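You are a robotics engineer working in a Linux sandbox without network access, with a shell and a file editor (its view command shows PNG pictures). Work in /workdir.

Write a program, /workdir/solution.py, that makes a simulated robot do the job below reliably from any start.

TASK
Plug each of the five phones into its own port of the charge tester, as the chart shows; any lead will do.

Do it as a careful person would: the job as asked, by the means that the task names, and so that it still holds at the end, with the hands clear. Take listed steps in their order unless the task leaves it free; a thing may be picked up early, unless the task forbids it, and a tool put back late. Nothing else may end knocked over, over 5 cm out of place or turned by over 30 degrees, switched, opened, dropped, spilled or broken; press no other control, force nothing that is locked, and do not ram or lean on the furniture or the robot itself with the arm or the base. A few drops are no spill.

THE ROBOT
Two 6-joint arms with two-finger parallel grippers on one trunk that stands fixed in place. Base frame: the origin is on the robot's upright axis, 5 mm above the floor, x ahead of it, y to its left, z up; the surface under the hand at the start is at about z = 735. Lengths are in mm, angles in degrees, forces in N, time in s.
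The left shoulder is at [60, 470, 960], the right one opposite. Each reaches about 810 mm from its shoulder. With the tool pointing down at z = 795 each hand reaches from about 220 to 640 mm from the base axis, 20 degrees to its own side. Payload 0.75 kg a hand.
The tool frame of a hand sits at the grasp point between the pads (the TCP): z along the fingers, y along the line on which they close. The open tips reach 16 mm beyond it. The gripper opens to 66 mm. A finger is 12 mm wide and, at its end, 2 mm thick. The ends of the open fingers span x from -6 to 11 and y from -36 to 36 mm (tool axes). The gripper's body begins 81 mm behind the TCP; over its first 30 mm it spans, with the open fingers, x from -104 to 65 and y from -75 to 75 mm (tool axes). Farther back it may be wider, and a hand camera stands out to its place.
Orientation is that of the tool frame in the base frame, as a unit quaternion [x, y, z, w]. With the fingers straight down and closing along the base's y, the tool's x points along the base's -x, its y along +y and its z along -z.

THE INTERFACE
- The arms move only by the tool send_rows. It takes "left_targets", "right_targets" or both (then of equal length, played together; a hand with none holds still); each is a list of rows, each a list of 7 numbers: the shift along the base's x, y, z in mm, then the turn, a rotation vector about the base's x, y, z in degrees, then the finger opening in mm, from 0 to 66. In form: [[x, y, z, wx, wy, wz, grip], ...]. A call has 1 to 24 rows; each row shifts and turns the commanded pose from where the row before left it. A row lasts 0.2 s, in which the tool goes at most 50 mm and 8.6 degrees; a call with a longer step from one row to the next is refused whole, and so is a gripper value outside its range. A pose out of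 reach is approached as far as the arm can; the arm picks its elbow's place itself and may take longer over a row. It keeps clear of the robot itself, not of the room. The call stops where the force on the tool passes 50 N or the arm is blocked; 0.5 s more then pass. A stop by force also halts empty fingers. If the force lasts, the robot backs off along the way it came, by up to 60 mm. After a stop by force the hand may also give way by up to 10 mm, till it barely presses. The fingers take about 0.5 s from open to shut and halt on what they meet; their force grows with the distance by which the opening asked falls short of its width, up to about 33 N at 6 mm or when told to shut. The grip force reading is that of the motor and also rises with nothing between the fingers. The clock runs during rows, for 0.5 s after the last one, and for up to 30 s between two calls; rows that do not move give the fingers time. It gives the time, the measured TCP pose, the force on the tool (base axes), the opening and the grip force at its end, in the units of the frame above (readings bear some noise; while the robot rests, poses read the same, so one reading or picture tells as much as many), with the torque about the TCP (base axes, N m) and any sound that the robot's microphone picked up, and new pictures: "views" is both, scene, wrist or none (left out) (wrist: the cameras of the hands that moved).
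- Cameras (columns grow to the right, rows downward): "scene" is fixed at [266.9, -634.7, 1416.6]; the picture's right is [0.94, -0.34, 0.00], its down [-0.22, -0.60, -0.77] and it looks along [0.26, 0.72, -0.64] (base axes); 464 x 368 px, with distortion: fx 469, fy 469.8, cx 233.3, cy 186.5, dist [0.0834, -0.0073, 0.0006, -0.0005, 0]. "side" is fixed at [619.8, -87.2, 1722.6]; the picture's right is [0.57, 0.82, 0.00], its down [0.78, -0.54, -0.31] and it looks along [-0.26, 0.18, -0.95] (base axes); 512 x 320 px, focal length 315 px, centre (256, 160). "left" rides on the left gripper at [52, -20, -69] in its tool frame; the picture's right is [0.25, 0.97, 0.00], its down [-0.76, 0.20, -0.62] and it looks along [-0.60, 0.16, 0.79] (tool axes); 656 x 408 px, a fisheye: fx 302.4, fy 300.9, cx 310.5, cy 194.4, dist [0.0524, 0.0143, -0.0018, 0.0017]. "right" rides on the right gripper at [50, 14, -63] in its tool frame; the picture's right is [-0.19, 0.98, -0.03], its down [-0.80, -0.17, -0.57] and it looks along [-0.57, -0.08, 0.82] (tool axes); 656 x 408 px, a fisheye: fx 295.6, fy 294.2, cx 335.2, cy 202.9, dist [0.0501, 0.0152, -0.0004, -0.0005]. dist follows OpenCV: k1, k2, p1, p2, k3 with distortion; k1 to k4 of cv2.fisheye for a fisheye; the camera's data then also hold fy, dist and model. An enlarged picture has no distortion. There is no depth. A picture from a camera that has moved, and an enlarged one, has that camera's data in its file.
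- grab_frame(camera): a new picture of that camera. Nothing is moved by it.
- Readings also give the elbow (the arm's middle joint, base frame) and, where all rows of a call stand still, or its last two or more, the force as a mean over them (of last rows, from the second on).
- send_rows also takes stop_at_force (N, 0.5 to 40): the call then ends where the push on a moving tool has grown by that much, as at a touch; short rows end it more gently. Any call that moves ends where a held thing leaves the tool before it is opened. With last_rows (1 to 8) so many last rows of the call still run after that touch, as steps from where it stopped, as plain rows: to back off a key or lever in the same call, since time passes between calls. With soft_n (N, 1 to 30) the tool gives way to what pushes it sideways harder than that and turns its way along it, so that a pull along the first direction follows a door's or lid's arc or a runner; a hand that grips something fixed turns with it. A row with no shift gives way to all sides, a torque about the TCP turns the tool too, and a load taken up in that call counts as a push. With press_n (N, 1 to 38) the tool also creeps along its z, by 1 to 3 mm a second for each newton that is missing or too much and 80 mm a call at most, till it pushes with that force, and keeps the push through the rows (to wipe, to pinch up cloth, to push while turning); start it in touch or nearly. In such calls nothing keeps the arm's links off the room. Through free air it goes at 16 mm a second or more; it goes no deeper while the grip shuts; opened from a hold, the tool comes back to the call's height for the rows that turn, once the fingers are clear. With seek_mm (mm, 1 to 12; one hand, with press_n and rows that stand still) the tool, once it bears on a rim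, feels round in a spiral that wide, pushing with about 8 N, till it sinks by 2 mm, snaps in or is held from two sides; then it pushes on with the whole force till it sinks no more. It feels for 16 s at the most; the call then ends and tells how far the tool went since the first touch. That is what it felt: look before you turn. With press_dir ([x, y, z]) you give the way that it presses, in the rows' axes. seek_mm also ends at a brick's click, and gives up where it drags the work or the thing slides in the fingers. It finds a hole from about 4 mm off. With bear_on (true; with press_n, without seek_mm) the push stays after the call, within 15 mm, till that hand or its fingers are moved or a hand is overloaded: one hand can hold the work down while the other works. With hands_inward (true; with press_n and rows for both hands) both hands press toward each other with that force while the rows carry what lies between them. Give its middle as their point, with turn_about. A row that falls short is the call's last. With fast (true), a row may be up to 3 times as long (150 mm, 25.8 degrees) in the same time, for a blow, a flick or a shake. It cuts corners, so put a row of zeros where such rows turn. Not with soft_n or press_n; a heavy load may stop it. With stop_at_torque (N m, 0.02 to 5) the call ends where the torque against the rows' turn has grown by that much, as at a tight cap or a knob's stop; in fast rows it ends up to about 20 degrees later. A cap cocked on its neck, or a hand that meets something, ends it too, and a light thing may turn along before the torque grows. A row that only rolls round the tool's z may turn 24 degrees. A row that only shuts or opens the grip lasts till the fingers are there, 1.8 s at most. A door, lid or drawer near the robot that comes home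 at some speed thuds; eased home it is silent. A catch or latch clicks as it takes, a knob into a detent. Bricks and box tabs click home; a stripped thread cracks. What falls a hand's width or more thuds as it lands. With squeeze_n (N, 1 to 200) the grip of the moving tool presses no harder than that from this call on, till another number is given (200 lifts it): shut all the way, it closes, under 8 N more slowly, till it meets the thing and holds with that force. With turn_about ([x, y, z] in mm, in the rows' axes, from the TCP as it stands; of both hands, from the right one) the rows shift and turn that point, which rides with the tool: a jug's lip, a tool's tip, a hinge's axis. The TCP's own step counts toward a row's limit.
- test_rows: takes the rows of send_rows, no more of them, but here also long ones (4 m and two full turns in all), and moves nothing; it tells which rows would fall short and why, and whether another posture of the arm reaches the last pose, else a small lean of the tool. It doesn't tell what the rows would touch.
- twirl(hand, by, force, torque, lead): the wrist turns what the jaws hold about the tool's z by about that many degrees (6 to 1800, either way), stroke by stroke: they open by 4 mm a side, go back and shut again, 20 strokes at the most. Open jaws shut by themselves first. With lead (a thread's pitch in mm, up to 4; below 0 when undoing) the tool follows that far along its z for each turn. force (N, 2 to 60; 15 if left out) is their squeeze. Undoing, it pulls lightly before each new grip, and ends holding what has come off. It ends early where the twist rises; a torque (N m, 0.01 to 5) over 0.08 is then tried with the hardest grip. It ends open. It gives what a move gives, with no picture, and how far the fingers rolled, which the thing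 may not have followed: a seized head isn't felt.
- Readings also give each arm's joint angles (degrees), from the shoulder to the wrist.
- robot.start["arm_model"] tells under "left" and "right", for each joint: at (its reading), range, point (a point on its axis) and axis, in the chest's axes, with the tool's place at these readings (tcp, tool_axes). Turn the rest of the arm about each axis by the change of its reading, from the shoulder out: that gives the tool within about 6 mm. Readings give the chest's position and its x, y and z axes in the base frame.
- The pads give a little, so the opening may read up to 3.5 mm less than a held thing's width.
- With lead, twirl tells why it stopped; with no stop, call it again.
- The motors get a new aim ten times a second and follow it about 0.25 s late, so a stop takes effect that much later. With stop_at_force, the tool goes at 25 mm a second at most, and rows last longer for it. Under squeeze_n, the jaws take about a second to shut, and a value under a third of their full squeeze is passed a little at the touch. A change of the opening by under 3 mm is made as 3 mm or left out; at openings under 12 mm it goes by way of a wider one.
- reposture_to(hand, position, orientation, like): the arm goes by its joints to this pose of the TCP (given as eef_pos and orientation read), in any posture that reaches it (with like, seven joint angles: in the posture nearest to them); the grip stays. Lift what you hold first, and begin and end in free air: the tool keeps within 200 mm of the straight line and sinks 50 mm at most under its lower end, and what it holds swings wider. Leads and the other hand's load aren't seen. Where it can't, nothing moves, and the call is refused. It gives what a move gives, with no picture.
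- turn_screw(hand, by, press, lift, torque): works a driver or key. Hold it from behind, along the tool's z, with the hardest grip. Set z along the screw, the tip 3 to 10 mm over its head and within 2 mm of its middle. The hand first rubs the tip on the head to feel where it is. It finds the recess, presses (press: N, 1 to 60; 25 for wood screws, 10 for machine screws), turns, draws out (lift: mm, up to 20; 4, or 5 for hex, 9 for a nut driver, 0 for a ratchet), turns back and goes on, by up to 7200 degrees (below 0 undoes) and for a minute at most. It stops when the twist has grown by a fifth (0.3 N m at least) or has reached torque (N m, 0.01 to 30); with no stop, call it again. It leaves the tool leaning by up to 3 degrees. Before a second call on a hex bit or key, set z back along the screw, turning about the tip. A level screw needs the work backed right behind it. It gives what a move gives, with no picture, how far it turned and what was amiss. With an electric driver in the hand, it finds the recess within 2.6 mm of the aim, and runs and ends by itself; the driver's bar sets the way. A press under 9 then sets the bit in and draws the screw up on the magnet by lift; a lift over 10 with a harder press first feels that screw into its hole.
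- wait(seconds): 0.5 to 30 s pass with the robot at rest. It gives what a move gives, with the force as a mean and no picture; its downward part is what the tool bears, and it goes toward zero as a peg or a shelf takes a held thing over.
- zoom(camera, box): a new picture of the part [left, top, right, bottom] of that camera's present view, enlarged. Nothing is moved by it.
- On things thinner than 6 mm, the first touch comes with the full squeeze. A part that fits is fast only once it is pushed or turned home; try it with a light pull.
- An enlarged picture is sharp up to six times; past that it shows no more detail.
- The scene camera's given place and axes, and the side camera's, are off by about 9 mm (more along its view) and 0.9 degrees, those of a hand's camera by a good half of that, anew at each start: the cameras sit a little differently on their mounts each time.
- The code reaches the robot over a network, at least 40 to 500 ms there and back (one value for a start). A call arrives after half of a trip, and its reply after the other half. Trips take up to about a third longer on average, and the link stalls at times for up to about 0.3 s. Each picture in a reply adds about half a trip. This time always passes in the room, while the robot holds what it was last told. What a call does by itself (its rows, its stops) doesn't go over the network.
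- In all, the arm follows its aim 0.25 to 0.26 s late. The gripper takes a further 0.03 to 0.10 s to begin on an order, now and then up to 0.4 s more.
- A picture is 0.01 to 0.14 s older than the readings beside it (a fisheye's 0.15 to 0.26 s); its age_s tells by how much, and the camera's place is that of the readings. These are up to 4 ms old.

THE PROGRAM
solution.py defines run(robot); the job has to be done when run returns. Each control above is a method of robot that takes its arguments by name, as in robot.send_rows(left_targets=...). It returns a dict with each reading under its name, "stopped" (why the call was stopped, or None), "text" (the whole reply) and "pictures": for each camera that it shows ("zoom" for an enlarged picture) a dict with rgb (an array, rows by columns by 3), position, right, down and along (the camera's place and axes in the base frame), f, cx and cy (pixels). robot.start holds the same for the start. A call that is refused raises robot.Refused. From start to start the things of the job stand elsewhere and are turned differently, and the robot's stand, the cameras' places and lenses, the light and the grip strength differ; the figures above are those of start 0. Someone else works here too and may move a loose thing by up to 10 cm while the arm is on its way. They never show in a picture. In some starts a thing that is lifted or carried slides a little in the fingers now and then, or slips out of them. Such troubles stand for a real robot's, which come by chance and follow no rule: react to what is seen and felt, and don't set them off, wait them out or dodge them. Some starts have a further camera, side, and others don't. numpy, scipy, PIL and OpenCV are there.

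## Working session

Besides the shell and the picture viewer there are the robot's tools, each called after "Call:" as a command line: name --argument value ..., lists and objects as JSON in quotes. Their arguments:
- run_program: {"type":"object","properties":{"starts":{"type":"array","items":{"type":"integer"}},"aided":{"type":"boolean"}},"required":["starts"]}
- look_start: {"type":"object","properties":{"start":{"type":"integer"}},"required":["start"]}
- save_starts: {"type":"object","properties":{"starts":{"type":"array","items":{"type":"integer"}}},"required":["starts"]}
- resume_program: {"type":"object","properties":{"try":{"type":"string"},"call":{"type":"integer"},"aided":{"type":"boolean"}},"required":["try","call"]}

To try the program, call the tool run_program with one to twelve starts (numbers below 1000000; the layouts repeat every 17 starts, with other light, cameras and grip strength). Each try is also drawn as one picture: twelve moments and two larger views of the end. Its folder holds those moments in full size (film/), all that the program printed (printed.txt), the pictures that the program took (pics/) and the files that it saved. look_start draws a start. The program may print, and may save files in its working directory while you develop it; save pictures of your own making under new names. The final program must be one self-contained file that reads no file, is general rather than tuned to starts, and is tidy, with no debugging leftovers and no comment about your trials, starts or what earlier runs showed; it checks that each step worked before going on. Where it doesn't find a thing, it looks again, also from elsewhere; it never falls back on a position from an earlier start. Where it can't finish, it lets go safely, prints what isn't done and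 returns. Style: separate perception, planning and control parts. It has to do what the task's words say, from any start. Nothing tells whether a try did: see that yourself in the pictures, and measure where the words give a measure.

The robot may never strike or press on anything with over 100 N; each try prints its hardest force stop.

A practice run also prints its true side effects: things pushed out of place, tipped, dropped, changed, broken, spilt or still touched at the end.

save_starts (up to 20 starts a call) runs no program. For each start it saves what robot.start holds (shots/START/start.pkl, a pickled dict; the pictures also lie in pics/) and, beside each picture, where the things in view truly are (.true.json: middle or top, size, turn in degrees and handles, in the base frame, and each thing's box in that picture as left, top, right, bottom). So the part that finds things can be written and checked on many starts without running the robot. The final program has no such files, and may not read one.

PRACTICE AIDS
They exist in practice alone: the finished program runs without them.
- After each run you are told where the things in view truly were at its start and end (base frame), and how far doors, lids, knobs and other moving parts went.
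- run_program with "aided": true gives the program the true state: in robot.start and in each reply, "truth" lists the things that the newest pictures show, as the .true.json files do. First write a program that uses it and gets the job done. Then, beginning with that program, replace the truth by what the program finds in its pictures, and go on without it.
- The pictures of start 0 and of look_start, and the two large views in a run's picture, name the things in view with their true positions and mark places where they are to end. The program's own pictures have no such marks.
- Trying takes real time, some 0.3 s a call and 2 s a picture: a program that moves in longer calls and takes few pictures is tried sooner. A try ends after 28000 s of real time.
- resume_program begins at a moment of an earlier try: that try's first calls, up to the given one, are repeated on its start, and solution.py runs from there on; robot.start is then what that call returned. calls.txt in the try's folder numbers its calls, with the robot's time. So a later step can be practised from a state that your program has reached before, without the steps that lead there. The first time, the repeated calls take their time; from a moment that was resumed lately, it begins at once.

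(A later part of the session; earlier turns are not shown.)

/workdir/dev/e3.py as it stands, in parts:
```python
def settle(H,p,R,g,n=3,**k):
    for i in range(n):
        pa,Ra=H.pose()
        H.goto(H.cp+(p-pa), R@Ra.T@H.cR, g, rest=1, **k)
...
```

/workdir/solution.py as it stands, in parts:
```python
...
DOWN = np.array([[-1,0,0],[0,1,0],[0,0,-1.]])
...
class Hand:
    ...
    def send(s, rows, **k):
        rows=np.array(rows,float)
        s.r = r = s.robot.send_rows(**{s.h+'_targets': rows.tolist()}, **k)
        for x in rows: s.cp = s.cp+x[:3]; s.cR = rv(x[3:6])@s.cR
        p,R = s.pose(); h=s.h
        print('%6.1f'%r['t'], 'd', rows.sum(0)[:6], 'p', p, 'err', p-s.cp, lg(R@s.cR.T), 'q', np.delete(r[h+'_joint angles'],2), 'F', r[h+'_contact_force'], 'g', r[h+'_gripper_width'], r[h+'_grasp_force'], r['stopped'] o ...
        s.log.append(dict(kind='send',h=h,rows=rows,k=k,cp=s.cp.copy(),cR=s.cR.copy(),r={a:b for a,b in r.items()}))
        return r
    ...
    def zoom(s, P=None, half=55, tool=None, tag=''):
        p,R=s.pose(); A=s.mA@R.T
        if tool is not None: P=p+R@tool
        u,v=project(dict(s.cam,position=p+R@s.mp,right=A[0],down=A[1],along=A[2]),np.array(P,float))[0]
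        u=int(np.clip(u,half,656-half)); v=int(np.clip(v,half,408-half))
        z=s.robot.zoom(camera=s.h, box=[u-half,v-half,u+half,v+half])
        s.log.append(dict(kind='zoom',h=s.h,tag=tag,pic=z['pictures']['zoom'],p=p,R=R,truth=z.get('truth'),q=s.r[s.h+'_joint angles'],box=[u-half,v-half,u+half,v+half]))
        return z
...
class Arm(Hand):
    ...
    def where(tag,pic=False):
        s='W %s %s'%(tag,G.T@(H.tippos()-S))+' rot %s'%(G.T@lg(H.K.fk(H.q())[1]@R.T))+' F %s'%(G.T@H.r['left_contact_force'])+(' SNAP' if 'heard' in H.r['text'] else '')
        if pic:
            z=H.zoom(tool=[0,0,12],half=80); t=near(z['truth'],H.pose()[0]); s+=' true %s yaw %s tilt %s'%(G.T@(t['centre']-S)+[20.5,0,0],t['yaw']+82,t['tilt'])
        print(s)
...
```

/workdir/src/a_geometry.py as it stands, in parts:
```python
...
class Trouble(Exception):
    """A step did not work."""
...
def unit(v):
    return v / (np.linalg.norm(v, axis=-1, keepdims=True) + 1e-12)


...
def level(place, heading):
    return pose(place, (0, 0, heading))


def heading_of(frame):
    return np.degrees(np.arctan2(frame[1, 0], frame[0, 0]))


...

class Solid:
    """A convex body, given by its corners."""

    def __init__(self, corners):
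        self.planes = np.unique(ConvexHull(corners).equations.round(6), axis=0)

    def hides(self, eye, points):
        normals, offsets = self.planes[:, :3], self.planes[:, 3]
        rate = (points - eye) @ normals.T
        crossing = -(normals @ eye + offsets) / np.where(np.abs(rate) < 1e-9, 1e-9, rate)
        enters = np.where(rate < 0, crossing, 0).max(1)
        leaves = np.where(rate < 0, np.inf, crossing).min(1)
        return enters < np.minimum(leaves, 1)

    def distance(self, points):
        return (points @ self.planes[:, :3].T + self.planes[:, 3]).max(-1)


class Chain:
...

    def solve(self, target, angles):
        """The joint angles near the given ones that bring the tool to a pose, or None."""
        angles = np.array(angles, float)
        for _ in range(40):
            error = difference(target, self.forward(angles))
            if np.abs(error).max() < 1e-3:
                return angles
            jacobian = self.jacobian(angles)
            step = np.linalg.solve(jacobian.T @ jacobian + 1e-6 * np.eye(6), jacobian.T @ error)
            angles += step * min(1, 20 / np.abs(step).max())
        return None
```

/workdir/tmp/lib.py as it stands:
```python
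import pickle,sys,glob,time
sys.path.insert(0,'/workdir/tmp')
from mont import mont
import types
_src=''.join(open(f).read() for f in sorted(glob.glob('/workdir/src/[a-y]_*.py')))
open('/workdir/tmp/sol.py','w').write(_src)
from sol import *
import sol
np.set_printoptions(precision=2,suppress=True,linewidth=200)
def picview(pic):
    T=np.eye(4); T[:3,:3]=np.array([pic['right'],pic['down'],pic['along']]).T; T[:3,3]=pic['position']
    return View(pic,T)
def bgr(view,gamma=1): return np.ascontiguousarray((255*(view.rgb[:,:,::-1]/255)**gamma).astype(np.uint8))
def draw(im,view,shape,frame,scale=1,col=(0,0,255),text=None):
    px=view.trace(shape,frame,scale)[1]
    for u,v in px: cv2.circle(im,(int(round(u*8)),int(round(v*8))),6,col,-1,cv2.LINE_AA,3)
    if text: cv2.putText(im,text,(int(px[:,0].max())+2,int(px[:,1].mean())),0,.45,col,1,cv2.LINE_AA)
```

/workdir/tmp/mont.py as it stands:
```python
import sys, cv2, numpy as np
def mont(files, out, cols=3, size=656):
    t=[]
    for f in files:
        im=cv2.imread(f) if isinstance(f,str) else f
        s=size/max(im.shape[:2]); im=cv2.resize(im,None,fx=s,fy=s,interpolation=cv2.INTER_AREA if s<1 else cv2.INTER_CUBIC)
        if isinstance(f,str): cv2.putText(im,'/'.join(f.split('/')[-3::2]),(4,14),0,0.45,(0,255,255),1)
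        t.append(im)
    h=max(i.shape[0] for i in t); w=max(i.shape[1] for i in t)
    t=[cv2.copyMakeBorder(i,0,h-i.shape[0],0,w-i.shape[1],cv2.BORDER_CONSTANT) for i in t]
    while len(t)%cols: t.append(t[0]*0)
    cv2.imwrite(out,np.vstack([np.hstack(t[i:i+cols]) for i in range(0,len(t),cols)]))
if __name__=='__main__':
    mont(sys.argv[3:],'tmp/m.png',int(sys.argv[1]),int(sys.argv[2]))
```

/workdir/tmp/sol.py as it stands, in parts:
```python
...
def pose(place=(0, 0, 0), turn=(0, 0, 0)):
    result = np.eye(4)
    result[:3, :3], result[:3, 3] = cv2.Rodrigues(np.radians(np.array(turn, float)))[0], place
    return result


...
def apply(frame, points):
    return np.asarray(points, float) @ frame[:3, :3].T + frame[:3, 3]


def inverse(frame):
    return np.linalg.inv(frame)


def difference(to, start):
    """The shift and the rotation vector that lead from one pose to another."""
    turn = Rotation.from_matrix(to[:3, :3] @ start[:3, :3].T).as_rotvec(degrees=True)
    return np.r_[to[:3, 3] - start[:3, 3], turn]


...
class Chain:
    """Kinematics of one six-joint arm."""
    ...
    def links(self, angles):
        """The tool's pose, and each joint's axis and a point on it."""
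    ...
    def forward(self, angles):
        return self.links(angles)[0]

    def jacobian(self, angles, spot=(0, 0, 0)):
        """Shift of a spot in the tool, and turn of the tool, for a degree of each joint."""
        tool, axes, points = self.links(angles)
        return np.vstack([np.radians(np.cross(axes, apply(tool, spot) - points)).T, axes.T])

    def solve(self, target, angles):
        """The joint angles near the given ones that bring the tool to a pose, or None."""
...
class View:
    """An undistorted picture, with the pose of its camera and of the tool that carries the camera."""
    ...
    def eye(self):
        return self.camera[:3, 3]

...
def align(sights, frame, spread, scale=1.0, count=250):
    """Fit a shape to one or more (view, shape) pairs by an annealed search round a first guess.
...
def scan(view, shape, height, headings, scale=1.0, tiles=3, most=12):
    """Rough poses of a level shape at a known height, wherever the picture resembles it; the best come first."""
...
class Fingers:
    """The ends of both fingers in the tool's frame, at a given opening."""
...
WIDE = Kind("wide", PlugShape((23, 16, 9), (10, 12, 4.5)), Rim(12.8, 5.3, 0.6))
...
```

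View /workdir/tmp/m.png

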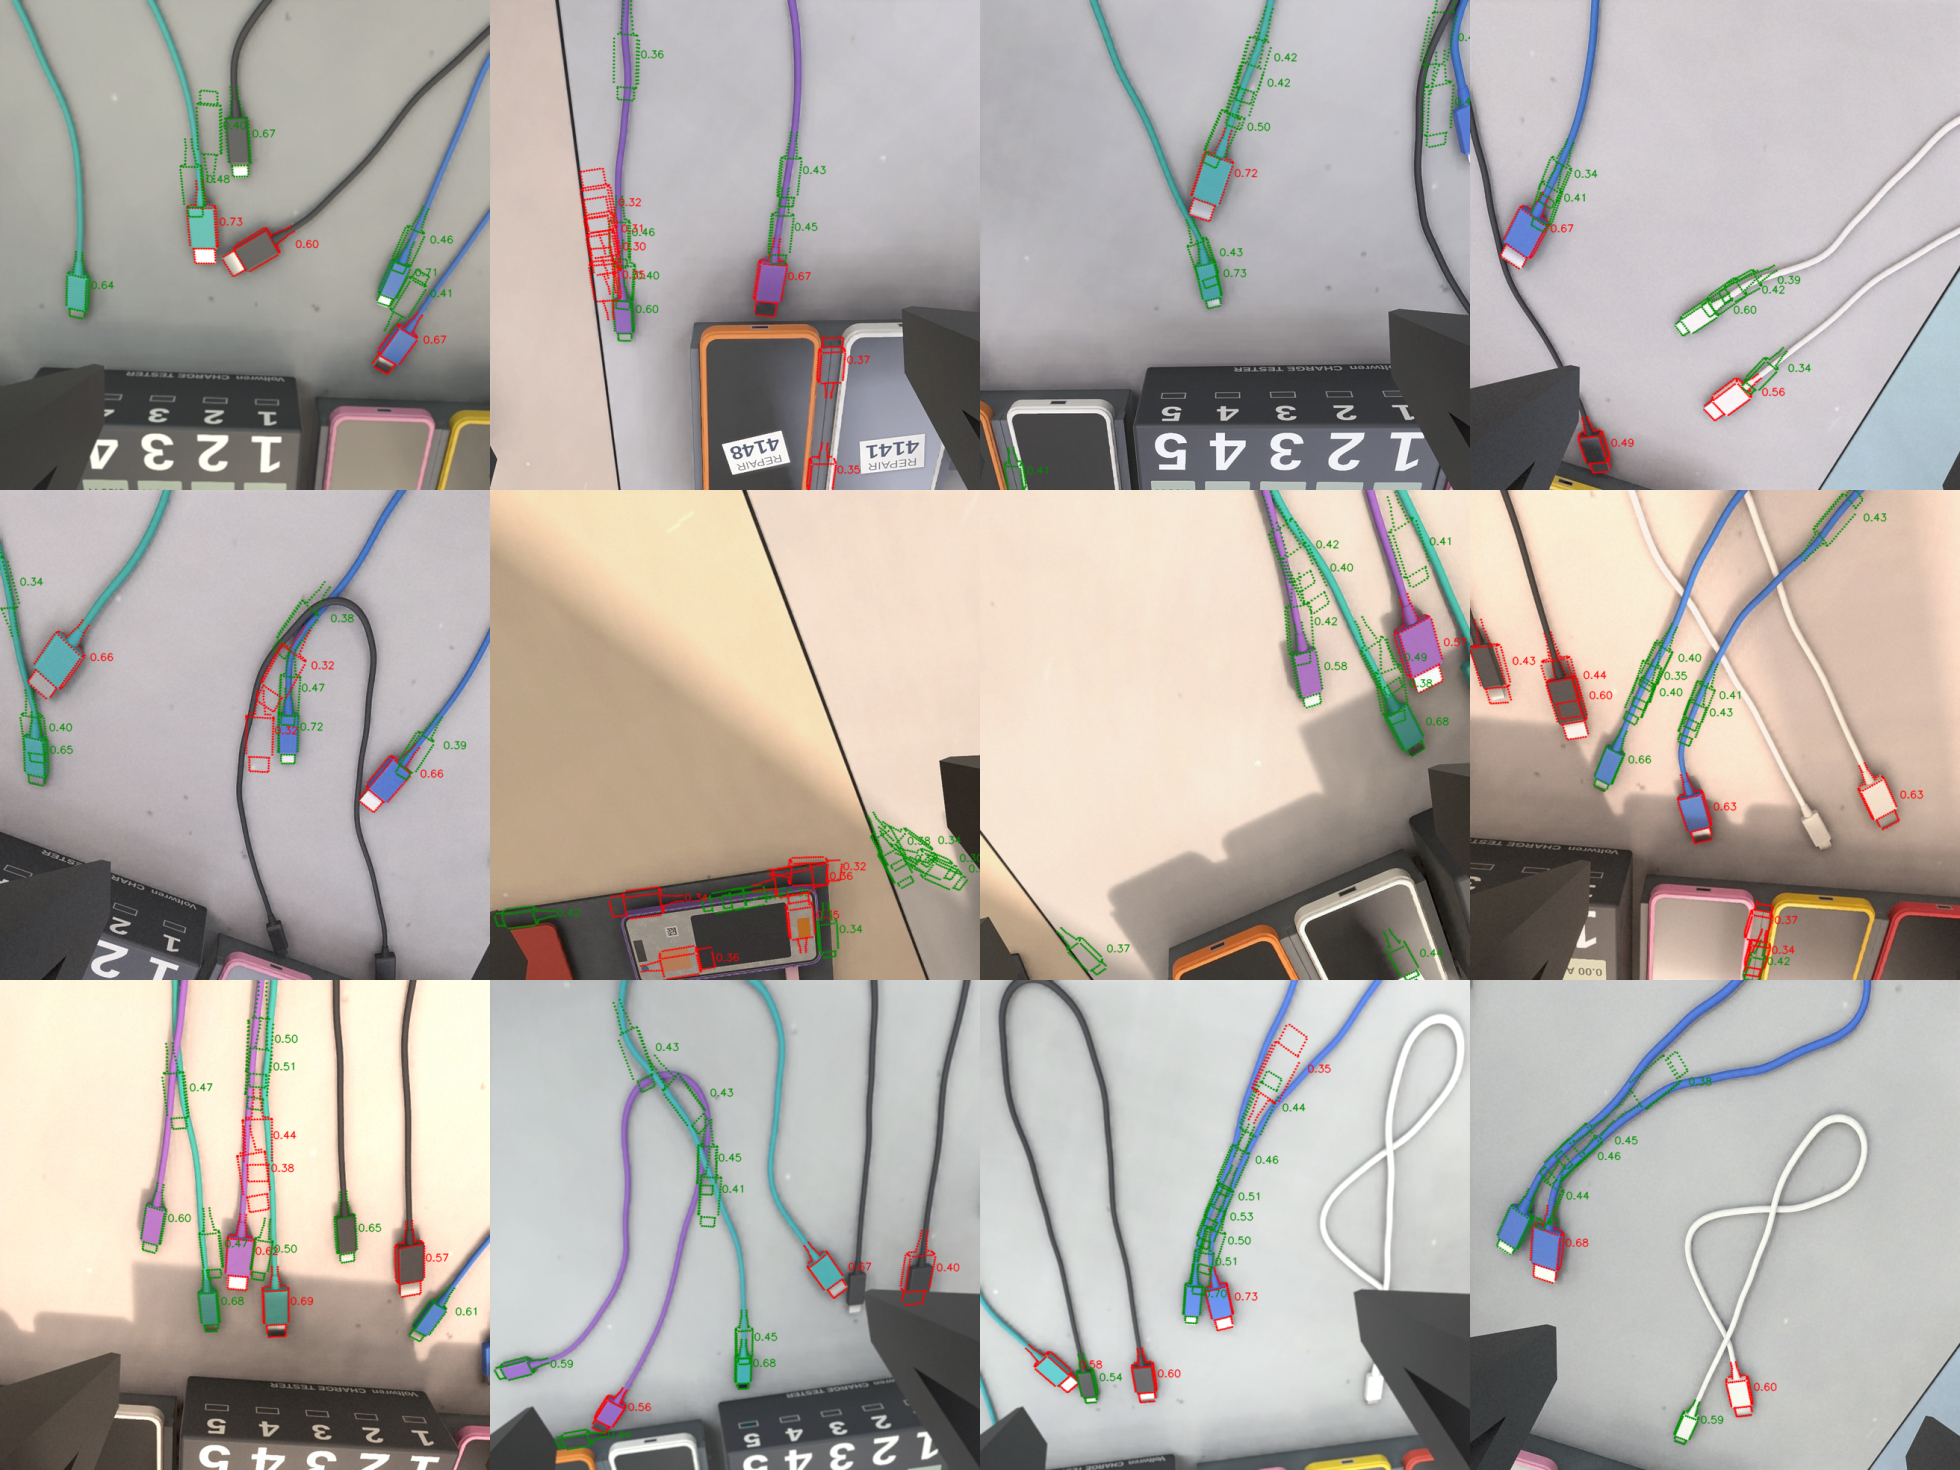

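```bash
cd /workdir && cat > tmp/t3.py <<'E'
from lib import *
np.set_printoptions(precision=3)
st,log=pickle.load(open('runs/008_start0/log.pkl','rb'))
ch=Chain(st['arm_model']['left'],np.array([0,0,960.]))
def rp(r,h):
    T=pose(r[h+'_eef_pos']); T[:3,:3]=Rotation.from_quat(r[h+'_orientation']).as_matrix(); return T
def cam(pic):
    T=picview(pic).camera; T[:3,:3]=Rotation.from_matrix(T[:3,:3]).as_matrix(); return T
M=inverse(rp(st,'left'))@cam(st['pictures']['left'])
print(st['chest position'],st['chest axes'],st['left_orientation'],st['left_eef_pos'])
for i,l in enumerate(log):
    if l['kind']=='zoom':
        T=cam(l['pic'])@inverse(M); q0=np.delete(l['q'],2); q=ch.solve(T,q0); r=[x for x in log[:i] if x['kind']=='send'][-1]['r']
        print(q,q-q0,difference(T,rp(r,'left')),r['chest position'],r['chest axes'][0])
print(log[-2]['r']['text'])
E
python3 tmp/t3.py
```

```text
[0.2, 0.2, 960.1] [[1.0, -0.0005, 0.0], [0.0005, 1.0, 0.0], [0.0, 0.0, 1.0]] [0.002, 1.0, 0.005, -0.007] [370.0, 191.5, 1029.2]
[ 45.779  34.704 109.922 -77.339  15.554 100.224] [-0.021  0.004  0.022 -0.239 -0.046  0.224] [-0.224 -0.024 -0.244  0.013  0.042 -0.05 ] [0.2, 0.2, 960.1] [1.0, 0.0, 0.0]
[ 45.721  36.368 109.822 -84.541  15.239 107.812] [ 0.021  0.068  0.022 -0.441 -0.061  0.512] [-0.173  0.134 -0.369 -0.078 -0.037  0.071] [-0.1, 0.2, 960.1] [1.0, 0.0, 0.0004]
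[ 45.538  29.61  110.234 -60.839  17.266  82.611] [ 0.038  0.01   0.034 -0.239 -0.034  0.211] [ 0.138 -0.033 -0.258 -0.076  0.    -0.025] [0.2, 0.2, 960.1] [1.0, 0.0, 0.0]
[ 58.315  45.155  80.736 -44.672  47.336  94.144] [ 0.015  0.055 -0.064 -0.072 -0.064  0.144] [ 0.119  0.058 -0.347 -0.093 -0.151 -0.09 ] [0.2, 0.2, 960.1] [1.0, 0.0, 0.0]
[ 58.321  45.169  80.707 -44.661  47.354  94.139] [ 0.021  0.069 -0.093 -0.061 -0.046  0.139] [ 0.115 -0.033 -0.347 -0.092 -0.15  -0.084] [0.2, 0.2, 960.1] [1.0, 0.0, 0.0]
[ 56.866  46.19   78.099 -43.805  47.767  91.828] [-0.034 -0.01  -0.001 -0.105 -0.133  0.128] [ 0.108  0.037 -0.059  0.013 -0.084  0.014] [0.2, 0.2, 960.1] [1.0, 0.0, 0.0]
[ 55.905  46.561  77.371 -43.334  47.404  90.577] [ 0.005  0.061 -0.029 -0.034 -0.096  0.077] [ 0.028 -0.223 -0.265 -0.079 -0.045  0.01 ] [0.2, 0.2, 960.1] [1.0, 0.0, 0.0]
[ 55.108  47.235  75.944 -42.899  47.431  88.91 ] [ 0.008  0.035 -0.056 -0.099 -0.069  0.01 ] [ 0.2   -0.202 -0.371 -0.049  0.042  0.021] [0.2, 0.2, 960.1] [1.0, 0.0, 0.0]
[ 54.763  47.379  75.623 -42.858  47.391  88.301] [-0.037  0.079  0.023 -0.158 -0.109  0.101] [-0.103  0.05  -0.541  0.065  0.001 -0.025] [0.2, 0.2, 960.1] [1.0, 0.0, 0.0]
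[ 54.732  47.588  75.07  -42.623  47.448  87.918] [ 0.032 -0.012 -0.03  -0.023 -0.052  0.118] [ 0.062 -0.084 -0.099 -0.101 -0.006 -0.04 ] [0.2, 0.2, 960.1] [1.0, 0.0, 0.0]
[ 54.551  47.71   74.843 -42.492  47.376  87.637] [-0.049  0.01   0.043 -0.092 -0.124  0.137] [-0.046  0.067 -0.276 -0.041  0.037 -0.025] [0.2, 0.2, 960.1] [1.0, 0.0, 0.0]
[ 54.484  47.809  74.58  -42.189  47.505  87.409] [-0.016  0.009  0.08  -0.089 -0.095  0.209] [ 0.03   0.104 -0.302 -0.042 -0.036 -0.023] [0.1, 0.3, 960.1] [1.0, 0.0, 0.0001]
[ 54.467  47.878  74.405 -42.004  47.646  87.245] [-0.033 -0.022  0.105 -0.104 -0.154  0.145] [ 0.054  0.004 -0.32  -0.115 -0.09   0.009] [-0.0, 0.3, 960.1] [1.0, 0.0, 0.0002]
[ 54.354  48.041  74.044 -41.87   47.867  87.065] [-0.046  0.041 -0.056 -0.07  -0.033  0.065] [ 0.262  0.052 -0.121 -0.028 -0.033  0.053] [-0.0, 0.3, 960.1] [1.0, 0.0, 0.0003]
[ 54.214  47.993  74.14  -41.873  47.654  87.346] [ 0.014 -0.007  0.14  -0.073 -0.146  0.146] [-0.155  0.064 -0.038 -0.107 -0.045  0.01 ] [-0.0, 0.3, 960.1] [1.0, 0.0, 0.0002]
[ 54.122  48.04   74.098 -41.886  47.533  87.337] [ 0.022  0.04   0.098 -0.086 -0.067  0.137] [-0.049 -0.162 -0.248 -0.046 -0.06  -0.056] [-0.0, 0.2, 960.1] [1.0, 0.0, 0.0002]
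t: 36.2
left_eef_pos: [475.5, 63.8, 792.4]
left_orientation: [-0.059, 0.953, 0.015, 0.296]
left_contact_force: [-12.6, 2.6, 2.9]
left_wrist_torque: [0.03, 0.23, 0.14]
left_gripper_width: 14.7
left_grasp_force: 33.1
left_joint angles: [54.1, 48.0, 0.0, 74.0, -41.8, 47.6, 87.2]
left_elbow: [214.0, 256.7, 1116.0]
right_eef_pos: [340.1, -329.9, 1036.3]
right_orientation: [0.002, 1.0, -0.003, -0.005]
right_contact_force: [2.6, 1.3, 1.6]
right_wrist_torque: [-0.04, 0.15, -0.01]
right_gripper_width: 65.9
right_grasp_force: 0.0
right_joint angles: [26.5, -8.1, 0.0, 103.7, 0.0, 85.1, 26.7]
right_elbow: [75.0, -462.0, 1264.9]
left joints allow a turn about the tool's z of: [260.0, -80.0]
chest position: [-0.0, 0.2, 960.1]
chest axes: [[1.0, 0.0, 0.0002], [0.0, 1.0, 0.0], [-0.0002, 0.0, 1.0]]
```

```bash
cd /workdir && cat > tmp/t4.py <<'E'
from lib import *
np.set_printoptions(precision=3)
def rp(r,h):
    T=pose(r[h+'_eef_pos']); T[:3,:3]=Rotation.from_quat(r[h+'_orientation']).as_matrix(); return T
def angles(ch,r,h):
    q=np.delete(r[h+'_joint angles'],2); J=ch.jacobian(q); e=difference(rp(r,h),ch.forward(q)); W=1/np.array([.12]*3+[.06]*3)**2
    return q+np.linalg.solve(J.T@(J*W[:,None])+np.eye(6)/.03**2,J.T@(W*e))
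def loads(ch,q):
    T,A,P=ch.links(q); out=[]
    for p,n in ((P[2],2),(P[4],3),(apply(T,[8,0,-90]),6)):
        t=np.cross(A,p-P)[:,2]*-9.81e-3; t[n:]=0; out.append(t)
    return np.array(out)
for s in (0,1,2):
    st,log=pickle.load(open('runs/006_start%d/log.pkl'%s,'rb'))
    for h in ('left','right'):
        ch=Chain(st['arm_model'][h],np.array([0,0,960.]))
        L=[l for l in log if l['h']==h][:54]; Q=np.array([angles(ch,l['r'],h) for l in L]); C=[]
        for l,q in zip(L,Q):
            T=pose(l['cp']); T[:3,:3]=l['cR']; c=ch.solve(T,q); C.append(c if c is not None else q*np.nan)
        C=np.array(C); lag=(C-Q)[1:]; d=np.diff(Q,axis=0); Ld=np.array([loads(ch,q) for q in Q[1:]]); tau=np.einsum('k,nkj->nj',[.75,.45,.85],Ld)
        out=[]
        for j in range(6):
            ok=(np.abs(d[:,j])>.3)&np.isfinite(lag[:,j])&(Q[1:,4]>20); sg=np.sign(d[ok,j]); t=tau[ok,j]
            X=np.c_[sg,sg*np.abs(t),t,np.ones(ok.sum())]; b=np.linalg.lstsq(X,lag[ok,j],rcond=1e-6)[0]; out.append('%s %.2f'%(b.round(2),np.std(X@b-lag[ok,j])))
        print(s,h,' | '.join(out[:5]))
print(tau.min(0),tau.max(0))
E
python3 tmp/t4.py
```

```text
0 left [0.09 0.   0.   0.01] 0.19 | [ 0.39  0.06 -0.1   0.81] 0.19 | [ 0.6  -0.01  0.13 -1.54] 0.46 | [0.16 0.28 1.8  0.1 ] 0.33 | [0.29 0.46 3.13 0.49] 0.28
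0 right [0.11 0.   0.   0.09] 0.21 | [ 0.57  0.04 -0.12  1.16] 0.23 | [-0.21  0.21 -0.16 -0.5 ] 0.40 | [ 0.14  0.14  1.75 -0.53] 0.56 | [ 0.27 -0.76  2.51  0.49] 0.32
1 left [0.11 0.   0.   0.05] 0.17 | [ 0.41  0.06 -0.12  1.07] 0.27 | [ 0.06  0.13  0.31 -1.67] 0.46 | [ 0.17  0.27  1.36 -0.44] 0.55 | [0.21 0.32 2.74 0.3 ] 0.35
1 right [ 0.14  0.    0.   -0.03] 0.15 | [ 0.3   0.08 -0.15  1.03] 0.15 | [ 0.04  0.16 -0.04 -0.93] 0.28 | [0.13 0.01 1.5  0.29] 0.31 | [ 0.38 -0.65  2.86  0.48] 0.24
2 left [ 0.11  0.    0.   -0.12] 0.17 | [ 0.4   0.06 -0.13  0.87] 0.18 | [ 0.08  0.11  0.23 -1.58] 0.36 | [-0.05  0.88  1.26  0.27] 0.29 | [0.19 0.93 2.62 0.17] 0.27
2 right [0.07 0.   0.   0.09] 0.17 | [ 0.41  0.06 -0.15  1.61] 0.25 | [-0.07  0.2   0.32 -2.06] 0.40 | [ 0.28 -0.1   1.83 -0.6 ] 0.57 | [ 0.29 -0.33  2.06  0.41] 0.30
[ 0.     3.374  2.194 -0.083 -0.128 -0.003] [0.    9.094 3.794 0.415 0.234 0.003]
```

```bash
cd /workdir && python3 - <<'E'
s=open('src/a_geometry.py').read()
s=s.replace('''    def solve(self, target, angles):''','''    def weight(self, angles):
        """The torque (N m) of the arm's own weight on each joint."""
        tool, axes, points = self.links(angles)
        torque = np.zeros(6)
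        for mass, place, joints in ((0.75, points[2], 2), (0.45, points[4], 3), (0.85, apply(tool, (8, 0, -90)), 6)):
            torque[:joints] -= 9.81e-3 * mass * np.cross(axes, place - points)[:joints, 2]
        return torque

    def solve(self, target, angles):''')
s=s.replace('''class Solid:''','''DOWN = pose(turn=(0, 180, 0))
CORNER = np.array([10.0, 0, 16])


def hand_pose(place, heading, lean):
    """The pose of a tool whose fingers lean ahead and have their lowest corners to either side of a place."""
    return level(place, heading) @ pose(turn=(0, -lean, 0)) @ DOWN @ pose(-CORNER)


class Solid:''')
open('src/a_geometry.py','w').write(s)
E
cat > src/f_arm.py <<'E'
# ======================================================================================================================
# Control: one arm with its gripper and camera
# ======================================================================================================================

def camera_pose(picture):
    frame = pose(picture["position"])
    frame[:3, :3] = Rotation.from_matrix(np.array([picture[key] for key in ("right", "down", "along")]).T).as_matrix()
    return frame


class Arm:
    """Moves a tool to true poses, making up for the sag and the friction of the soft joints."""
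    STIFFNESS = np.radians([43, 265, 227, 78, 37, 10.4])
    FRICTION = np.array([0.13, 0.38, 0.2, 0.23, 0.25, 0.22])
    FRICTION_BY_LOAD = np.array([0, 0.06, 0.09, 0, 0, 0])
    SAG_BY_LOAD = np.array([0, 0.11, 0.2, 0.45, 0, 0])

    def __init__(self, robot, name):
        self.robot, self.name, self.side = robot, name, 1 if name == "left" else -1
        self.chain = Chain(robot.start["arm_model"][name], np.round(robot.start["chest position"]))
        self.model = TrueArm(self.chain)
        self.take_in(robot.start)
        self.command, self.opening = self.reading, 66.0
        self.learnt = np.zeros((2, 6))
        self.lens = robot.grab_frame(camera=name)["pictures"][name]
        self.given_mount = self.mount = inverse(self.reading) @ camera_pose(self.lens)

    def take_in(self, reply):
        """Note the readings; the pose refines the joint angles, which are rounded coarsely."""
        self.reading = pose(reply[self.name + "_eef_pos"])
        self.reading[:3, :3] = Rotation.from_quat(reply[self.name + "_orientation"]).as_matrix()
        angles = np.array(reply[self.name + "_joint angles"])[Chain.JOINTS]
        self.angles = self.refined(angles, self.reading)
        self.width = reply[self.name + "_gripper_width"]
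        self.snapped = "snap" in reply["text"]

    def refined(self, angles, *readings):
        trust = len(readings) / np.repeat([0.12, 0.06], 3) ** 2
        error = np.mean([difference(reading, self.chain.forward(angles)) for reading in readings], 0)
        jacobian = self.chain.jacobian(angles)
        weighted = jacobian.T * trust
        return angles + np.linalg.solve(weighted @ jacobian + np.eye(6) / 0.03 ** 2, weighted @ error)

    @property
    def tool(self):
        return self.model.tool(self.angles)

    @property
    def aim(self):
        """The joint angles that the motors are told to hold."""
        aim = self.chain.solve(self.command, self.angles)
        return self.angles if aim is None else aim

    def lead(self, angles, direction):
        """How far each motor's aim has to lie ahead of its joint while that moves in a given direction."""
        load = self.chain.weight(angles)
        friction = self.FRICTION + self.FRICTION_BY_LOAD * np.abs(load) + self.learnt[1]
        return direction * friction - self.SAG_BY_LOAD * load + self.learnt[0]

    def send(self, rows, **options):
        for first in range(0, len(rows), 24):
            part = [[*map(float, row), float(self.opening)] for row in rows[first:first + 24]]
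            reply = self.robot.send_rows(**{self.name + "_targets": part}, **options)
            snapped = self.snapped and first > 0
            self.take_in(reply)
            self.snapped |= snapped
            if reply["stopped"]:
                self.command = self.chain.forward(self.angles + self.lead(self.angles, 0))
                raise Trouble(f"the {self.name} arm was stopped: {reply['stopped']}")
            for row in part:
                place = self.command[:3, 3] + row[:3]
                self.command = pose(turn=row[3:6]) @ self.command
                self.command[:3, 3] = place

    def drive(self, aims, rest=1):
        """Give the motors one aim after another, then let the arm settle."""
        frames = [self.command] + [self.chain.forward(aim) for aim in aims]
        rows = []
        for before, after in zip(frames, frames[1:]):
            row = difference(after, before)
            count = int(max(np.linalg.norm(row[:3]) / 45, np.linalg.norm(row[3:]) / 8)) + 1
            rows += [row / count] * count
        self.send(rows + [np.zeros(6)] * rest)

    def move(self, *targets, step=25.0):
        """Go through true poses along straight lines, by so many mm a row."""
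        path = self.model.path(self.angles, targets, step)
        if path is None:
            raise Trouble(f"the {self.name} arm cannot reach")
        aims, lead, before = [], self.aim - self.angles, self.angles
        travel = np.zeros(6)
        for angles in path:
            change = angles - before
            travel = np.where(change * travel > 0, travel + change, change)
            lead = np.where(np.abs(travel) > 0.03, self.lead(angles, np.sign(travel)), lead)
            aims.append(angles + lead)
            before = angles
        self.drive(aims)
        miss = np.clip(path[-1] - self.angles, -0.3, 0.3) * (np.abs(travel) > 0.3)
        self.learnt += 0.15 * np.array([miss, miss * np.sign(travel)])

    def grip(self, opening):
        self.opening = opening
        self.send([np.zeros(6)] * 3)

    def park(self):
        """Rise, go aside and tell the robot the commanded pose afresh, since rows can only shift it."""
        rest = pose((340, self.side * 380, 1040)) @ DOWN
        raised = pose((0, 0, max(0, 900 - self.tool[2, 3]))) @ self.tool
        self.move(raised, rest, step=35)
        self.take_in(self.robot.reposture_to(hand=self.name, position=rest[:3, 3].tolist(), orientation=[0, 1, 0, 0]))
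        self.command = rest

    def look(self, place, half):
        """An enlarged view of the square round a place that spans 2 * half pixels of the fisheye picture."""
        x, y, z = apply(inverse(self.tool @ self.mount), place)
        angle = np.arctan2(np.hypot(x, y), z)
        bent = angle * np.polyval([*self.lens["dist"][::-1], 1], angle ** 2) * unit(np.array([x, y]))
        middle = bent * (self.lens["f"], self.lens["fy"]) + (self.lens["cx"], self.lens["cy"])
        u, v = (int(n) for n in np.clip(middle, half, np.array(self.lens["rgb"].shape[1::-1]) - half))
        picture = self.robot.zoom(camera=self.name, box=[u - half, v - half, u + half, v + half])["pictures"]["zoom"]
        self.angles = self.refined(self.angles, camera_pose(picture) @ inverse(self.given_mount))
        return View(picture, self.tool @ self.mount, self.tool)


E
cat > src/c_model.py <<'E'
# ======================================================================================================================
# Perception: where the arms truly are
# ======================================================================================================================

class TrueArm:
    """An arm whose links are off from the motors' angles, by a fixed amount and by yielding to their weight."""
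    SPREAD = np.array([1, 1, 1.5, 2, 2, 3] + [0.15, 0.3, 1.5, 1.5] + [0.4] * 3 + [0.3] * 3)
    LEAST_BEND = 10

    def __init__(self, chain):
        self.chain, self.errors = chain, np.zeros(len(self.SPREAD))

    def offsets(self, angles, errors):
        return errors[:6] + np.r_[0, errors[6:10], 0] * self.chain.weight(angles)

    def tool(self, angles, errors=None):
        errors = self.errors if errors is None else errors
        return self.chain.forward(angles + self.offsets(angles, errors)) @ pose(errors[10:13], errors[13:])

    def solve(self, target, near):
        """The motor angles for a true pose, or None where that is out of reach or the wrist nearly straight."""
        links = self.chain.solve(target @ inverse(pose(self.errors[10:13], self.errors[13:])), near)
        if links is None:
            return None
        angles = links - self.offsets(links - self.offsets(links, self.errors), self.errors)
        return angles if self.margin(angles) > 0 else None

    def margin(self, angles):
        low, high = self.chain.limits.T
        return min((angles - low).min() - 3, (high - angles).min() - 3, angles[4] - self.LEAST_BEND)

    def path(self, angles, targets, step):
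        """Motor angles along straight lines through true poses, or None."""
        path, start = [angles], self.tool(angles)
        for target in targets:
            change = difference(target, start)
            count = int(max(np.linalg.norm(change[:3]), 4.5 * np.linalg.norm(change[3:])) / step) + 1
            for part in np.arange(1, count + 1) / count:
                between = pose(turn=change[3:] * part) @ start
                between[:3, 3] = start[:3, 3] + change[:3] * part
                angles = self.solve(between, path[-1])
                if angles is not None:
                    path.append(angles)
            if angles is None:
                return None
            start = target
        return path[1:]


E
cat > dev/debug.py <<'E'


# ---- debugging layer
import pickle, time, traceback
np.set_printoptions(precision=2, suppress=True, linewidth=220)
LOG = []
def _wrap():
    send, look = Arm.send, Arm.look
    def send2(self, rows, **k):
        try: return send(self, rows, **k)
        finally: LOG.append(dict(kind='send', h=self.name, q=self.angles.copy(), aim=self.aim, width=self.width, snap=self.snapped))
    def look2(self, place, half):
        v = look(self, place, half)
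        import sys
        v.index = sum(l['kind'] == 'view' for l in LOG)
        LOG.append(dict(kind='view', h=self.name, q=self.angles.copy(), png=cv2.imencode('.jpg', v.rgb.astype(np.uint8), [cv2.IMWRITE_JPEG_QUALITY, 98, cv2.IMWRITE_JPEG_SAMPLING_FACTOR, cv2.IMWRITE_JPEG_SAMPLING_FACTOR_444])[1], f=v.focal, c=v.centre,
                        camera=v.camera, tool=v.tool, width=self.width, tag=sys._getframe(1).f_code.co_name, truth=SPY.truth, place=np.array(place), index=v.index))
        return v
    Arm.send, Arm.look = send2, look2
_wrap()
class Spy:
    def __init__(s, robot): s.robot = robot; s.start = robot.start; s.Refused = robot.Refused; s.truth = robot.start.get('truth'); s.last = robot.start; s.calls = 0
    def __getattr__(s, name):
        def call(**k):
            r = getattr(s.robot, name)(**k); s.calls += 1
            if r.get('truth'): s.truth = r['truth']
            if 'left_eef_pos' in r: s.last = r
            extra = [l for l in r['text'].split('\n') if name not in ('zoom', 'grab_frame') and not l.startswith(('t:', 'left_', 'right_', 'chest')) and 'joints allow' not in l]
            if extra: print('   [call %d]' % s.calls, extra)
            return r
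        return call
def run(robot):
    global SPY
    SPY = Spy(robot); t = time.time()
    try: body(SPY)
    except Exception: traceback.print_exc(file=__import__('sys').stdout)
    finally: pickle.dump(({k: v for k, v in robot.start.items() if k != 'pictures'}, LOG), open('log.pkl', 'wb'))
    print('calls', SPY.calls, 'real %.0f cpu %.0f sim %.0f' % (time.time() - t, time.process_time(), SPY.last['t']))
    print(' ' * 3000)
E
cat > dev/e8.py <<'E'
def body(robot):
    arms=[Arm(robot,'left'),Arm(robot,'right')]
    for a in arms: a.park()
    ph=[t for t in robot.start['truth'] if 'phone' in t['name']][0]
    for a in arms:
        a.move(hand_pose((300,a.side*120,850),0,0))
        sights=[]
        for g in (26,60):
            a.grip(g); v=a.look(apply(a.tool,(4,0,10)),80+g); sights.append((v,Fingers(a.width))); v.camera=a.mount
        f=align(sights,np.eye(4),[4,3,4,0,0,0,0]); f=align(sights,f.frame,[.5,.5,.5,.7,.7,.7,0]); a.mount=inverse(f.frame)@a.mount
        print('fingers',f.quality,difference(f.frame,np.eye(4))); a.opening=66
        a.move(hand_pose((380,a.side*50,930),0,35))
        fits=[]
        for y in (-170,0,170):
            v=a.look((540,y,778),110)
            fits+=[align([(v,WIDE.rim)],f,[1,1,0,0,0,7,.07],count=80) for f in scan(v,WIDE.rim,778,[-15,0,15],tiles=5,most=10)]
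        P=np.array([f.place for f in fits if f.quality>.45]); best=(1e9,)
        for p,q in itertools.permutations(P,2):
            if 105<np.linalg.norm(p-q)<145 and p[1]-q[1]>90:
                row=np.linspace(p,q,5); e=np.linalg.norm(row[:,None]-P,axis=2).min(1).sum()
                if e<best[0]: best=(e,row)
        row=best[1]; d=row[0]-row[4]; rig=level(row[2],np.degrees(np.arctan2(-d[0],d[1]))); print('row',best[0],row[2],heading_of(rig),np.linalg.norm(d)/4)
        LOG.append(dict(kind='rig',rig=rig,h=a.name))
        for y in (-218,-137,-31,31,137,218,298):
            for back,up,hd,lean in ((90,110,0,15),(70,40,-25,35),(70,40,25,30),(40,5,0,35),(40,5,0,20)):
                S=apply(rig,(0,y,0)); h=heading_of(rig)+hd
                T=hand_pose(apply(level(S,h),(-back,0,up)),h,lean)
                try: a.move(T)
                except Trouble as e: print(y,back,hd,lean,e); continue
                print(y,back,hd,lean,a.angles,'miss',difference(a.tool,T))
                a.look(S,100)
        a.park()
E
cat > mk.sh <<'E'
#!/bin/bash
cd /workdir
if [ -z "$1" ]; then cat src/[a-z]_*.py > solution.py; else cat src/[a-y]_*.py dev/debug.py dev/$1.py > solution.py; fi
python3 -m py_compile solution.py && wc -l solution.py
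E
chmod +x mk.sh; ./mk.sh e8
```

```text
635 solution.py
```

Call:
run_program --starts '[0,20,26]' --aided true

```text
start 0: the program ran to its end; ended at 124 s after 108 calls; force stops 0; side effects: none; picture: runs/009_start0/film.png
truly, at the start (base frame, mm): white charging lead middle [319.0, 278.0, 737.0]; wide lead plug middle [456.0, 302.0, 739.0], turned -94.0 degrees; slim lead plug middle [438.0, 236.0, 739.0], turned -87.0 degrees; blue charging lead middle [314.0, 186.0, 737.0]; wide lead plug middle [450.0, 151.0, 739.0], turned -108.0 degrees; slim lead plug middle [419.0, 131.0, 739.0], turned -105.0 degrees; black charging lead middle [287.0, 105.0, 737.0]; wide lead plug middle [417.0, 48.0, 739.0], turned -138.0 degrees; slim lead plug middle [363.0, 27.0, 739.0], turned -78.0 degrees; teal charging lead middle [319.0, -62.0, 737.0]; wide lead plug middle [411.0, 17.0, 739.0], turned -76.0 degrees; slim lead plug middle [461.0, -53.0, 739.0], turned -90.0 degrees; purple charging lead middle [324.0, -180.0, 737.0]; wide lead plug middle [453.0, -175.0, 739.0], turned -100.0 degrees; slim lead plug middle [453.0, -193.0, 739.0], turned -86.0 degrees; cased phone middle [550.0, 232.0, 775.0], turned -82.0 degrees
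truly, at the end (base frame, mm): white charging lead middle [319.0, 278.0, 737.0]; wide lead plug middle [456.0, 302.0, 739.0], turned -94.0 degrees; slim lead plug middle [438.0, 236.0, 739.0], turned -87.0 degrees; blue charging lead middle [314.0, 186.0, 737.0]; wide lead plug middle [450.0, 151.0, 739.0], turned -108.0 degrees; slim lead plug middle [419.0, 131.0, 739.0], turned -105.0 degrees; black charging lead middle [287.0, 105.0, 737.0]; wide lead plug middle [417.0, 48.0, 739.0], turned -138.0 degrees; slim lead plug middle [363.0, 27.0, 739.0], turned -78.0 degrees; teal charging lead middle [319.0, -62.0, 737.0]; wide lead plug middle [411.0, 17.0, 739.0], turned -76.0 degrees; slim lead plug middle [461.0, -53.0, 739.0], turned -90.0 degrees; purple charging lead middle [324.0, -180.0, 737.0]; wide lead plug middle [453.0, -175.0, 739.0], turned -100.0 degrees; slim lead plug middle [453.0, -193.0, 739.0], turned -86.0 degrees; cased phone middle [539.0, 312.0, 775.0], turned -82.0 degrees

start 20: the program ran to its end; ended at 154 s after 100 calls; force stops 0; side effects: none; picture: runs/009_start20/film.png
truly, at the start (base frame, mm): white charging lead middle [403.0, 237.0, 737.0]; wide lead plug middle [508.0, 362.0, 739.0], turned -39.0 degrees; slim lead plug middle [483.0, 264.0, 738.0], turned -21.0 degrees; blue charging lead middle [364.0, 130.0, 738.0]; wide lead plug middle [501.0, 120.0, 739.0], turned -89.0 degrees; slim lead plug middle [482.0, 146.0, 738.0], turned -96.0 degrees; black charging lead middle [298.0, 28.0, 740.0]; wide lead plug middle [415.0, 71.0, 739.0], turned -99.0 degrees; slim lead plug middle [422.0, 25.0, 739.0], turned -111.0 degrees; teal charging lead middle [275.0, -38.0, 738.0]; wide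 lead plug middle [429.0, -7.0, 739.0], turned -91.0 degrees; slim lead plug middle [363.0, -114.0, 738.0], turned -67.0 degrees; purple charging lead middle [382.0, -206.0, 737.0]; wide lead plug middle [484.0, -128.0, 739.0], turned -53.0 degrees; slim lead plug middle [510.0, -200.0, 738.0], turned -119.0 degrees; cased phone middle [586.0, -126.0, 774.0], turned -90.0 degrees
truly, at the end (base frame, mm): white charging lead middle [403.0, 237.0, 737.0]; wide lead plug middle [508.0, 362.0, 739.0], turned -39.0 degrees; slim lead plug middle [483.0, 264.0, 738.0], turned -21.0 degrees; blue charging lead middle [364.0, 130.0, 738.0]; wide lead plug middle [501.0, 120.0, 739.0], turned -89.0 degrees; slim lead plug middle [482.0, 146.0, 738.0], turned -96.0 degrees; black charging lead middle [298.0, 28.0, 740.0]; wide lead plug middle [415.0, 71.0, 739.0], turned -99.0 degrees; slim lead plug middle [422.0, 25.0, 739.0], turned -111.0 degrees; teal charging lead middle [275.0, -38.0, 738.0]; wide lead plug middle [429.0, -7.0, 739.0], turned -91.0 degrees; slim lead plug middle [363.0, -114.0, 738.0], turned -67.0 degrees; purple charging lead middle [382.0, -206.0, 737.0]; wide lead plug middle [484.0, -128.0, 739.0], turned -53.0 degrees; slim lead plug middle [510.0, -200.0, 738.0], turned -119.0 degrees; screenless phone middle [495.0, -499.0, 751.0], turned -94.0 degrees

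start 26: the program ran to its end; ended at 137 s after 100 calls; force stops 0; side effects: none; picture: runs/009_start26/film.png
truly, at the start (base frame, mm): white charging lead middle [294.0, 202.0, 743.0]; wide lead plug middle [389.0, 187.0, 743.0], turned -127.0 degrees; slim lead plug middle [428.0, 174.0, 744.0], turned -134.0 degrees; blue charging lead middle [373.0, 75.0, 741.0]; wide lead plug middle [506.0, 77.0, 743.0], turned -73.0 degrees; slim lead plug middle [456.0, -11.0, 743.0], turned -158.0 degrees; black charging lead middle [292.0, -27.0, 743.0]; wide lead plug middle [407.0, 67.0, 747.0], turned -23.0 degrees; slim lead plug middle [410.0, -71.0, 743.0], turned -104.0 degrees; teal charging lead middle [306.0, -117.0, 742.0]; wide lead plug middle [447.0, -76.0, 743.0], turned -65.0 degrees; slim lead plug middle [408.0, -185.0, 743.0], turned -104.0 degrees; purple charging lead middle [327.0, -288.0, 741.0]; wide lead plug middle [443.0, -214.0, 743.0], turned -58.0 degrees; slim lead plug middle [456.0, -315.0, 743.0], turned -101.0 degrees; cased phone middle [585.0, -207.0, 778.0], turned -94.0 degrees
truly, at the end (base frame, mm): white charging lead middle [294.0, 202.0, 743.0]; wide lead plug middle [389.0, 187.0, 743.0], turned -127.0 degrees; slim lead plug middle [428.0, 174.0, 744.0], turned -134.0 degrees; blue charging lead middle [373.0, 75.0, 741.0]; wide lead plug middle [506.0, 77.0, 743.0], turned -73.0 degrees; slim lead plug middle [456.0, -11.0, 743.0], turned -158.0 degrees; black charging lead middle [292.0, -27.0, 743.0]; wide lead plug middle [407.0, 67.0, 747.0], turned -23.0 degrees; slim lead plug middle [410.0, -71.0, 743.0], turned -104.0 degrees; teal charging lead middle [306.0, -117.0, 742.0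]; wide lead plug middle [447.0, -76.0, 743.0], turned -65.0 degrees; slim lead plug middle [408.0, -185.0, 743.0], turned -104.0 degrees; purple charging lead middle [327.0, -288.0, 741.0]; wide lead plug middle [443.0, -214.0, 743.0], turned -58.0 degrees; slim lead plug middle [456.0, -315.0, 743.0], turned -101.0 degrees; screenless phone middle [426.0, -573.0, 756.0], turned -85.0 degrees
```

```bash
cd /workdir && head -42 runs/009_start0/printed.txt | cut -c1-150; grep -hE "fingers|row|calls|Error|call" runs/009_start*/printed.txt | cut -c1-200
```

```text
fingers 0.6314050375213698 [ 3.04  0.21 -4.43  0.02 -0.26  0.19]
row 0.24797982012125866 [500.45   2.22 778.  ] 6.426634149165485 31.502990076352795
-218 90 0 15 the left arm cannot reach
-218 70 -25 35 the left arm cannot reach
-218 70 25 30 the left arm cannot reach
-218 40 0 35 the left arm cannot reach
-218 40 0 20 the left arm cannot reach
-137 90 0 15 the left arm cannot reach
-137 70 -25 35 the left arm cannot reach
-137 70 25 30 the left arm cannot reach
-137 40 0 35 the left arm cannot reach
-137 40 0 20 the left arm cannot reach
-31 90 0 15 the left arm cannot reach
-31 70 -25 35 [ 58.82  43.3   74.2  -35.4   39.99  63.2 ] miss [-0.92 -1.01 -1.33  0.06 -0.14  0.01]
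-31 70 25 30 the left arm cannot reach
-31 40 0 35 [ 60.63  66.47  34.9  -34.58  67.81  77.21] miss [ 0.71 -0.27  0.11  0.17  0.24 -0.04]
-31 40 0 20 the left arm cannot reach
31 90 0 15 [ 56.3   43.    55.49 -13.6   75.3   65.08] miss [-0.41 -0.23 -4.67  0.31  0.3  -0.3 ]
31 70 -25 35 [ 55.41  33.91  92.47 -41.51  31.38  68.59] miss [-0.97  1.25 -2.82  0.17  0.02  0.07]
31 70 25 30 the left arm cannot reach
31 40 0 35 [ 58.16  50.32  67.28 -40.2   53.19  86.71] miss [-0.29 -0.26  1.31 -0.12 -0.03 -0.01]
31 40 0 20 [ 53.25  53.42  56.2  -19.49  61.19  67.8 ] miss [ 1.23 -0.14  1.09 -0.3  -0.05  0.03]
137 90 0 15 [ 50.26  23.69  88.59 -14.41  60.29  62.91] miss [-0.7  -0.77 -1.95  0.14  0.06 -0.07]
137 70 -25 35 [ 47.42  21.05 115.47 -54.8   20.11  77.3 ] miss [ 1.64  0.88  0.75  0.12 -0.24  0.11]
137 70 25 30 [ 56.19  40.5   77.39 -33.42  65.09 102.49] miss [ 0.19  0.58 -0.65  0.27  0.12 -0.2 ]
137 40 0 35 [ 52.21  35.7   97.31 -50.4   39.11  96.7 ] miss [-0.36 -0.4  -1.97  0.07  0.38  0.11]
137 40 0 20 [ 46.89  36.7   89.28 -23.29  44.1   68.61] miss [ 0.07  0.34 -0.26  0.02 -0.14 -0.09]
218 90 0 15 [ 43.73  12.18 105.76 -14.38  53.28  57.9 ] miss [-1.52 -0.49  1.12  0.08 -0.    0.06]
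218 70 -25 35 [ 38.6   13.09 129.52 -71.21  11.92  87.39] miss [ 1.   -0.52  0.18 -0.14 -0.14 -0.03]
218 70 25 30 [ 51.39  28.96  98.68 -37.2   54.51 105.31] miss [-0.66 -1.03  0.26 -0.12  0.15 -0.14]
218 40 0 35 [ 45.72  27.12 114.41 -61.79  30.61 104.7 ] miss [ 0.11 -0.71 -1.31  0.03  0.4   0.04]
218 40 0 20 [ 40.09  27.87 106.21 -26.08  34.78  66.51] miss [ 0.25  0.52 -0.38  0.22 -0.07 -0.03]
298 90 0 15 [ 34.71   3.2  118.5  -13.19  47.81  49.1 ] miss [ 0.18 -1.66 -0.56  0.04  0.12  0.04]
298 70 -25 35 the left arm cannot reach
298 70 25 30 [ 44.55  19.58 115.33 -42.38  45.6  106.71] miss [ 0.18  0.28  0.8  -0.33 -0.03  0.22]
298 40 0 35 [ 36.69  20.09 128.47 -78.71  23.62 115.4 ] miss [-0.63  1.76 -0.83  0.22  0.34  0.24]
298 40 0 20 [ 31.04  20.7  119.8  -28.09  26.    61.41] miss [-1.09  1.18 -1.06 -0.14 -0.08  0.04]
fingers 0.6523141390628691 [-1.84  3.86 -4.29 -0.33 -0.17 -0.5 ]
row 2.3974180663317197 [508.36   1.86 778.  ] 12.33323878518276 31.63977286853007
-218 90 0 15 [32.37 19.41 94.99 -6.61 51.49 23.71] miss [ 1.15 -0.04  0.39  0.09 -0.21 -0.24]
-218 70 -25 35 [ 43.73  29.91  99.2  -47.81  39.99  91.08] miss [ 0.22  1.21  0.84  0.26 -0.2   0.05]
-218 70 25 30 [ 23.28  23.33 109.41  21.21  19.51 -32.29] miss [ 0.69 -1.03 -2.02 -0.07  0.23 -0.09]
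fingers 0.6314050375213698 [ 3.04  0.21 -4.43  0.02 -0.26  0.19]
row 0.24797982012125866 [500.45   2.22 778.  ] 6.426634149165485 31.502990076352795
fingers 0.6523141390628691 [-1.84  3.86 -4.29 -0.33 -0.17 -0.5 ]
row 2.3974180663317197 [508.36   1.86 778.  ] 12.33323878518276 31.63977286853007
calls 108 real 97 cpu 5 sim 124
fingers 0.6862346263269521 [-0.78 -3.52  0.42  0.6  -0.22 -0.45]
row 1.508063253518714 [522.96   3.84 778.  ] 2.985048674551863 35.91985929027441
fingers 0.5899855045929779 [ 0.48 -3.72  4.95  0.17 -0.33  0.18]
row 1.0673186941222594 [493.55  15.52 778.  ] 0.2592225101141202 33.48991463394393
calls 100 real 106 cpu 5 sim 153
fingers 0.6237257672362854 [-8.68  7.73  3.8  -0.07 -0.21  0.04]
row 1.994041976443006 [538.22 -61.72 778.  ] 3.528223574030859 32.050412198839226
fingers 0.6959651500355608 [-3.58  0.63 -4.93  0.24 -0.55 -0.2 ]
row 1.2710311152393703 [545.15 -64.13 778.  ] -1.0710309071196817 32.793528668348024
calls 100 real 103 cpu 5 sim 137
```

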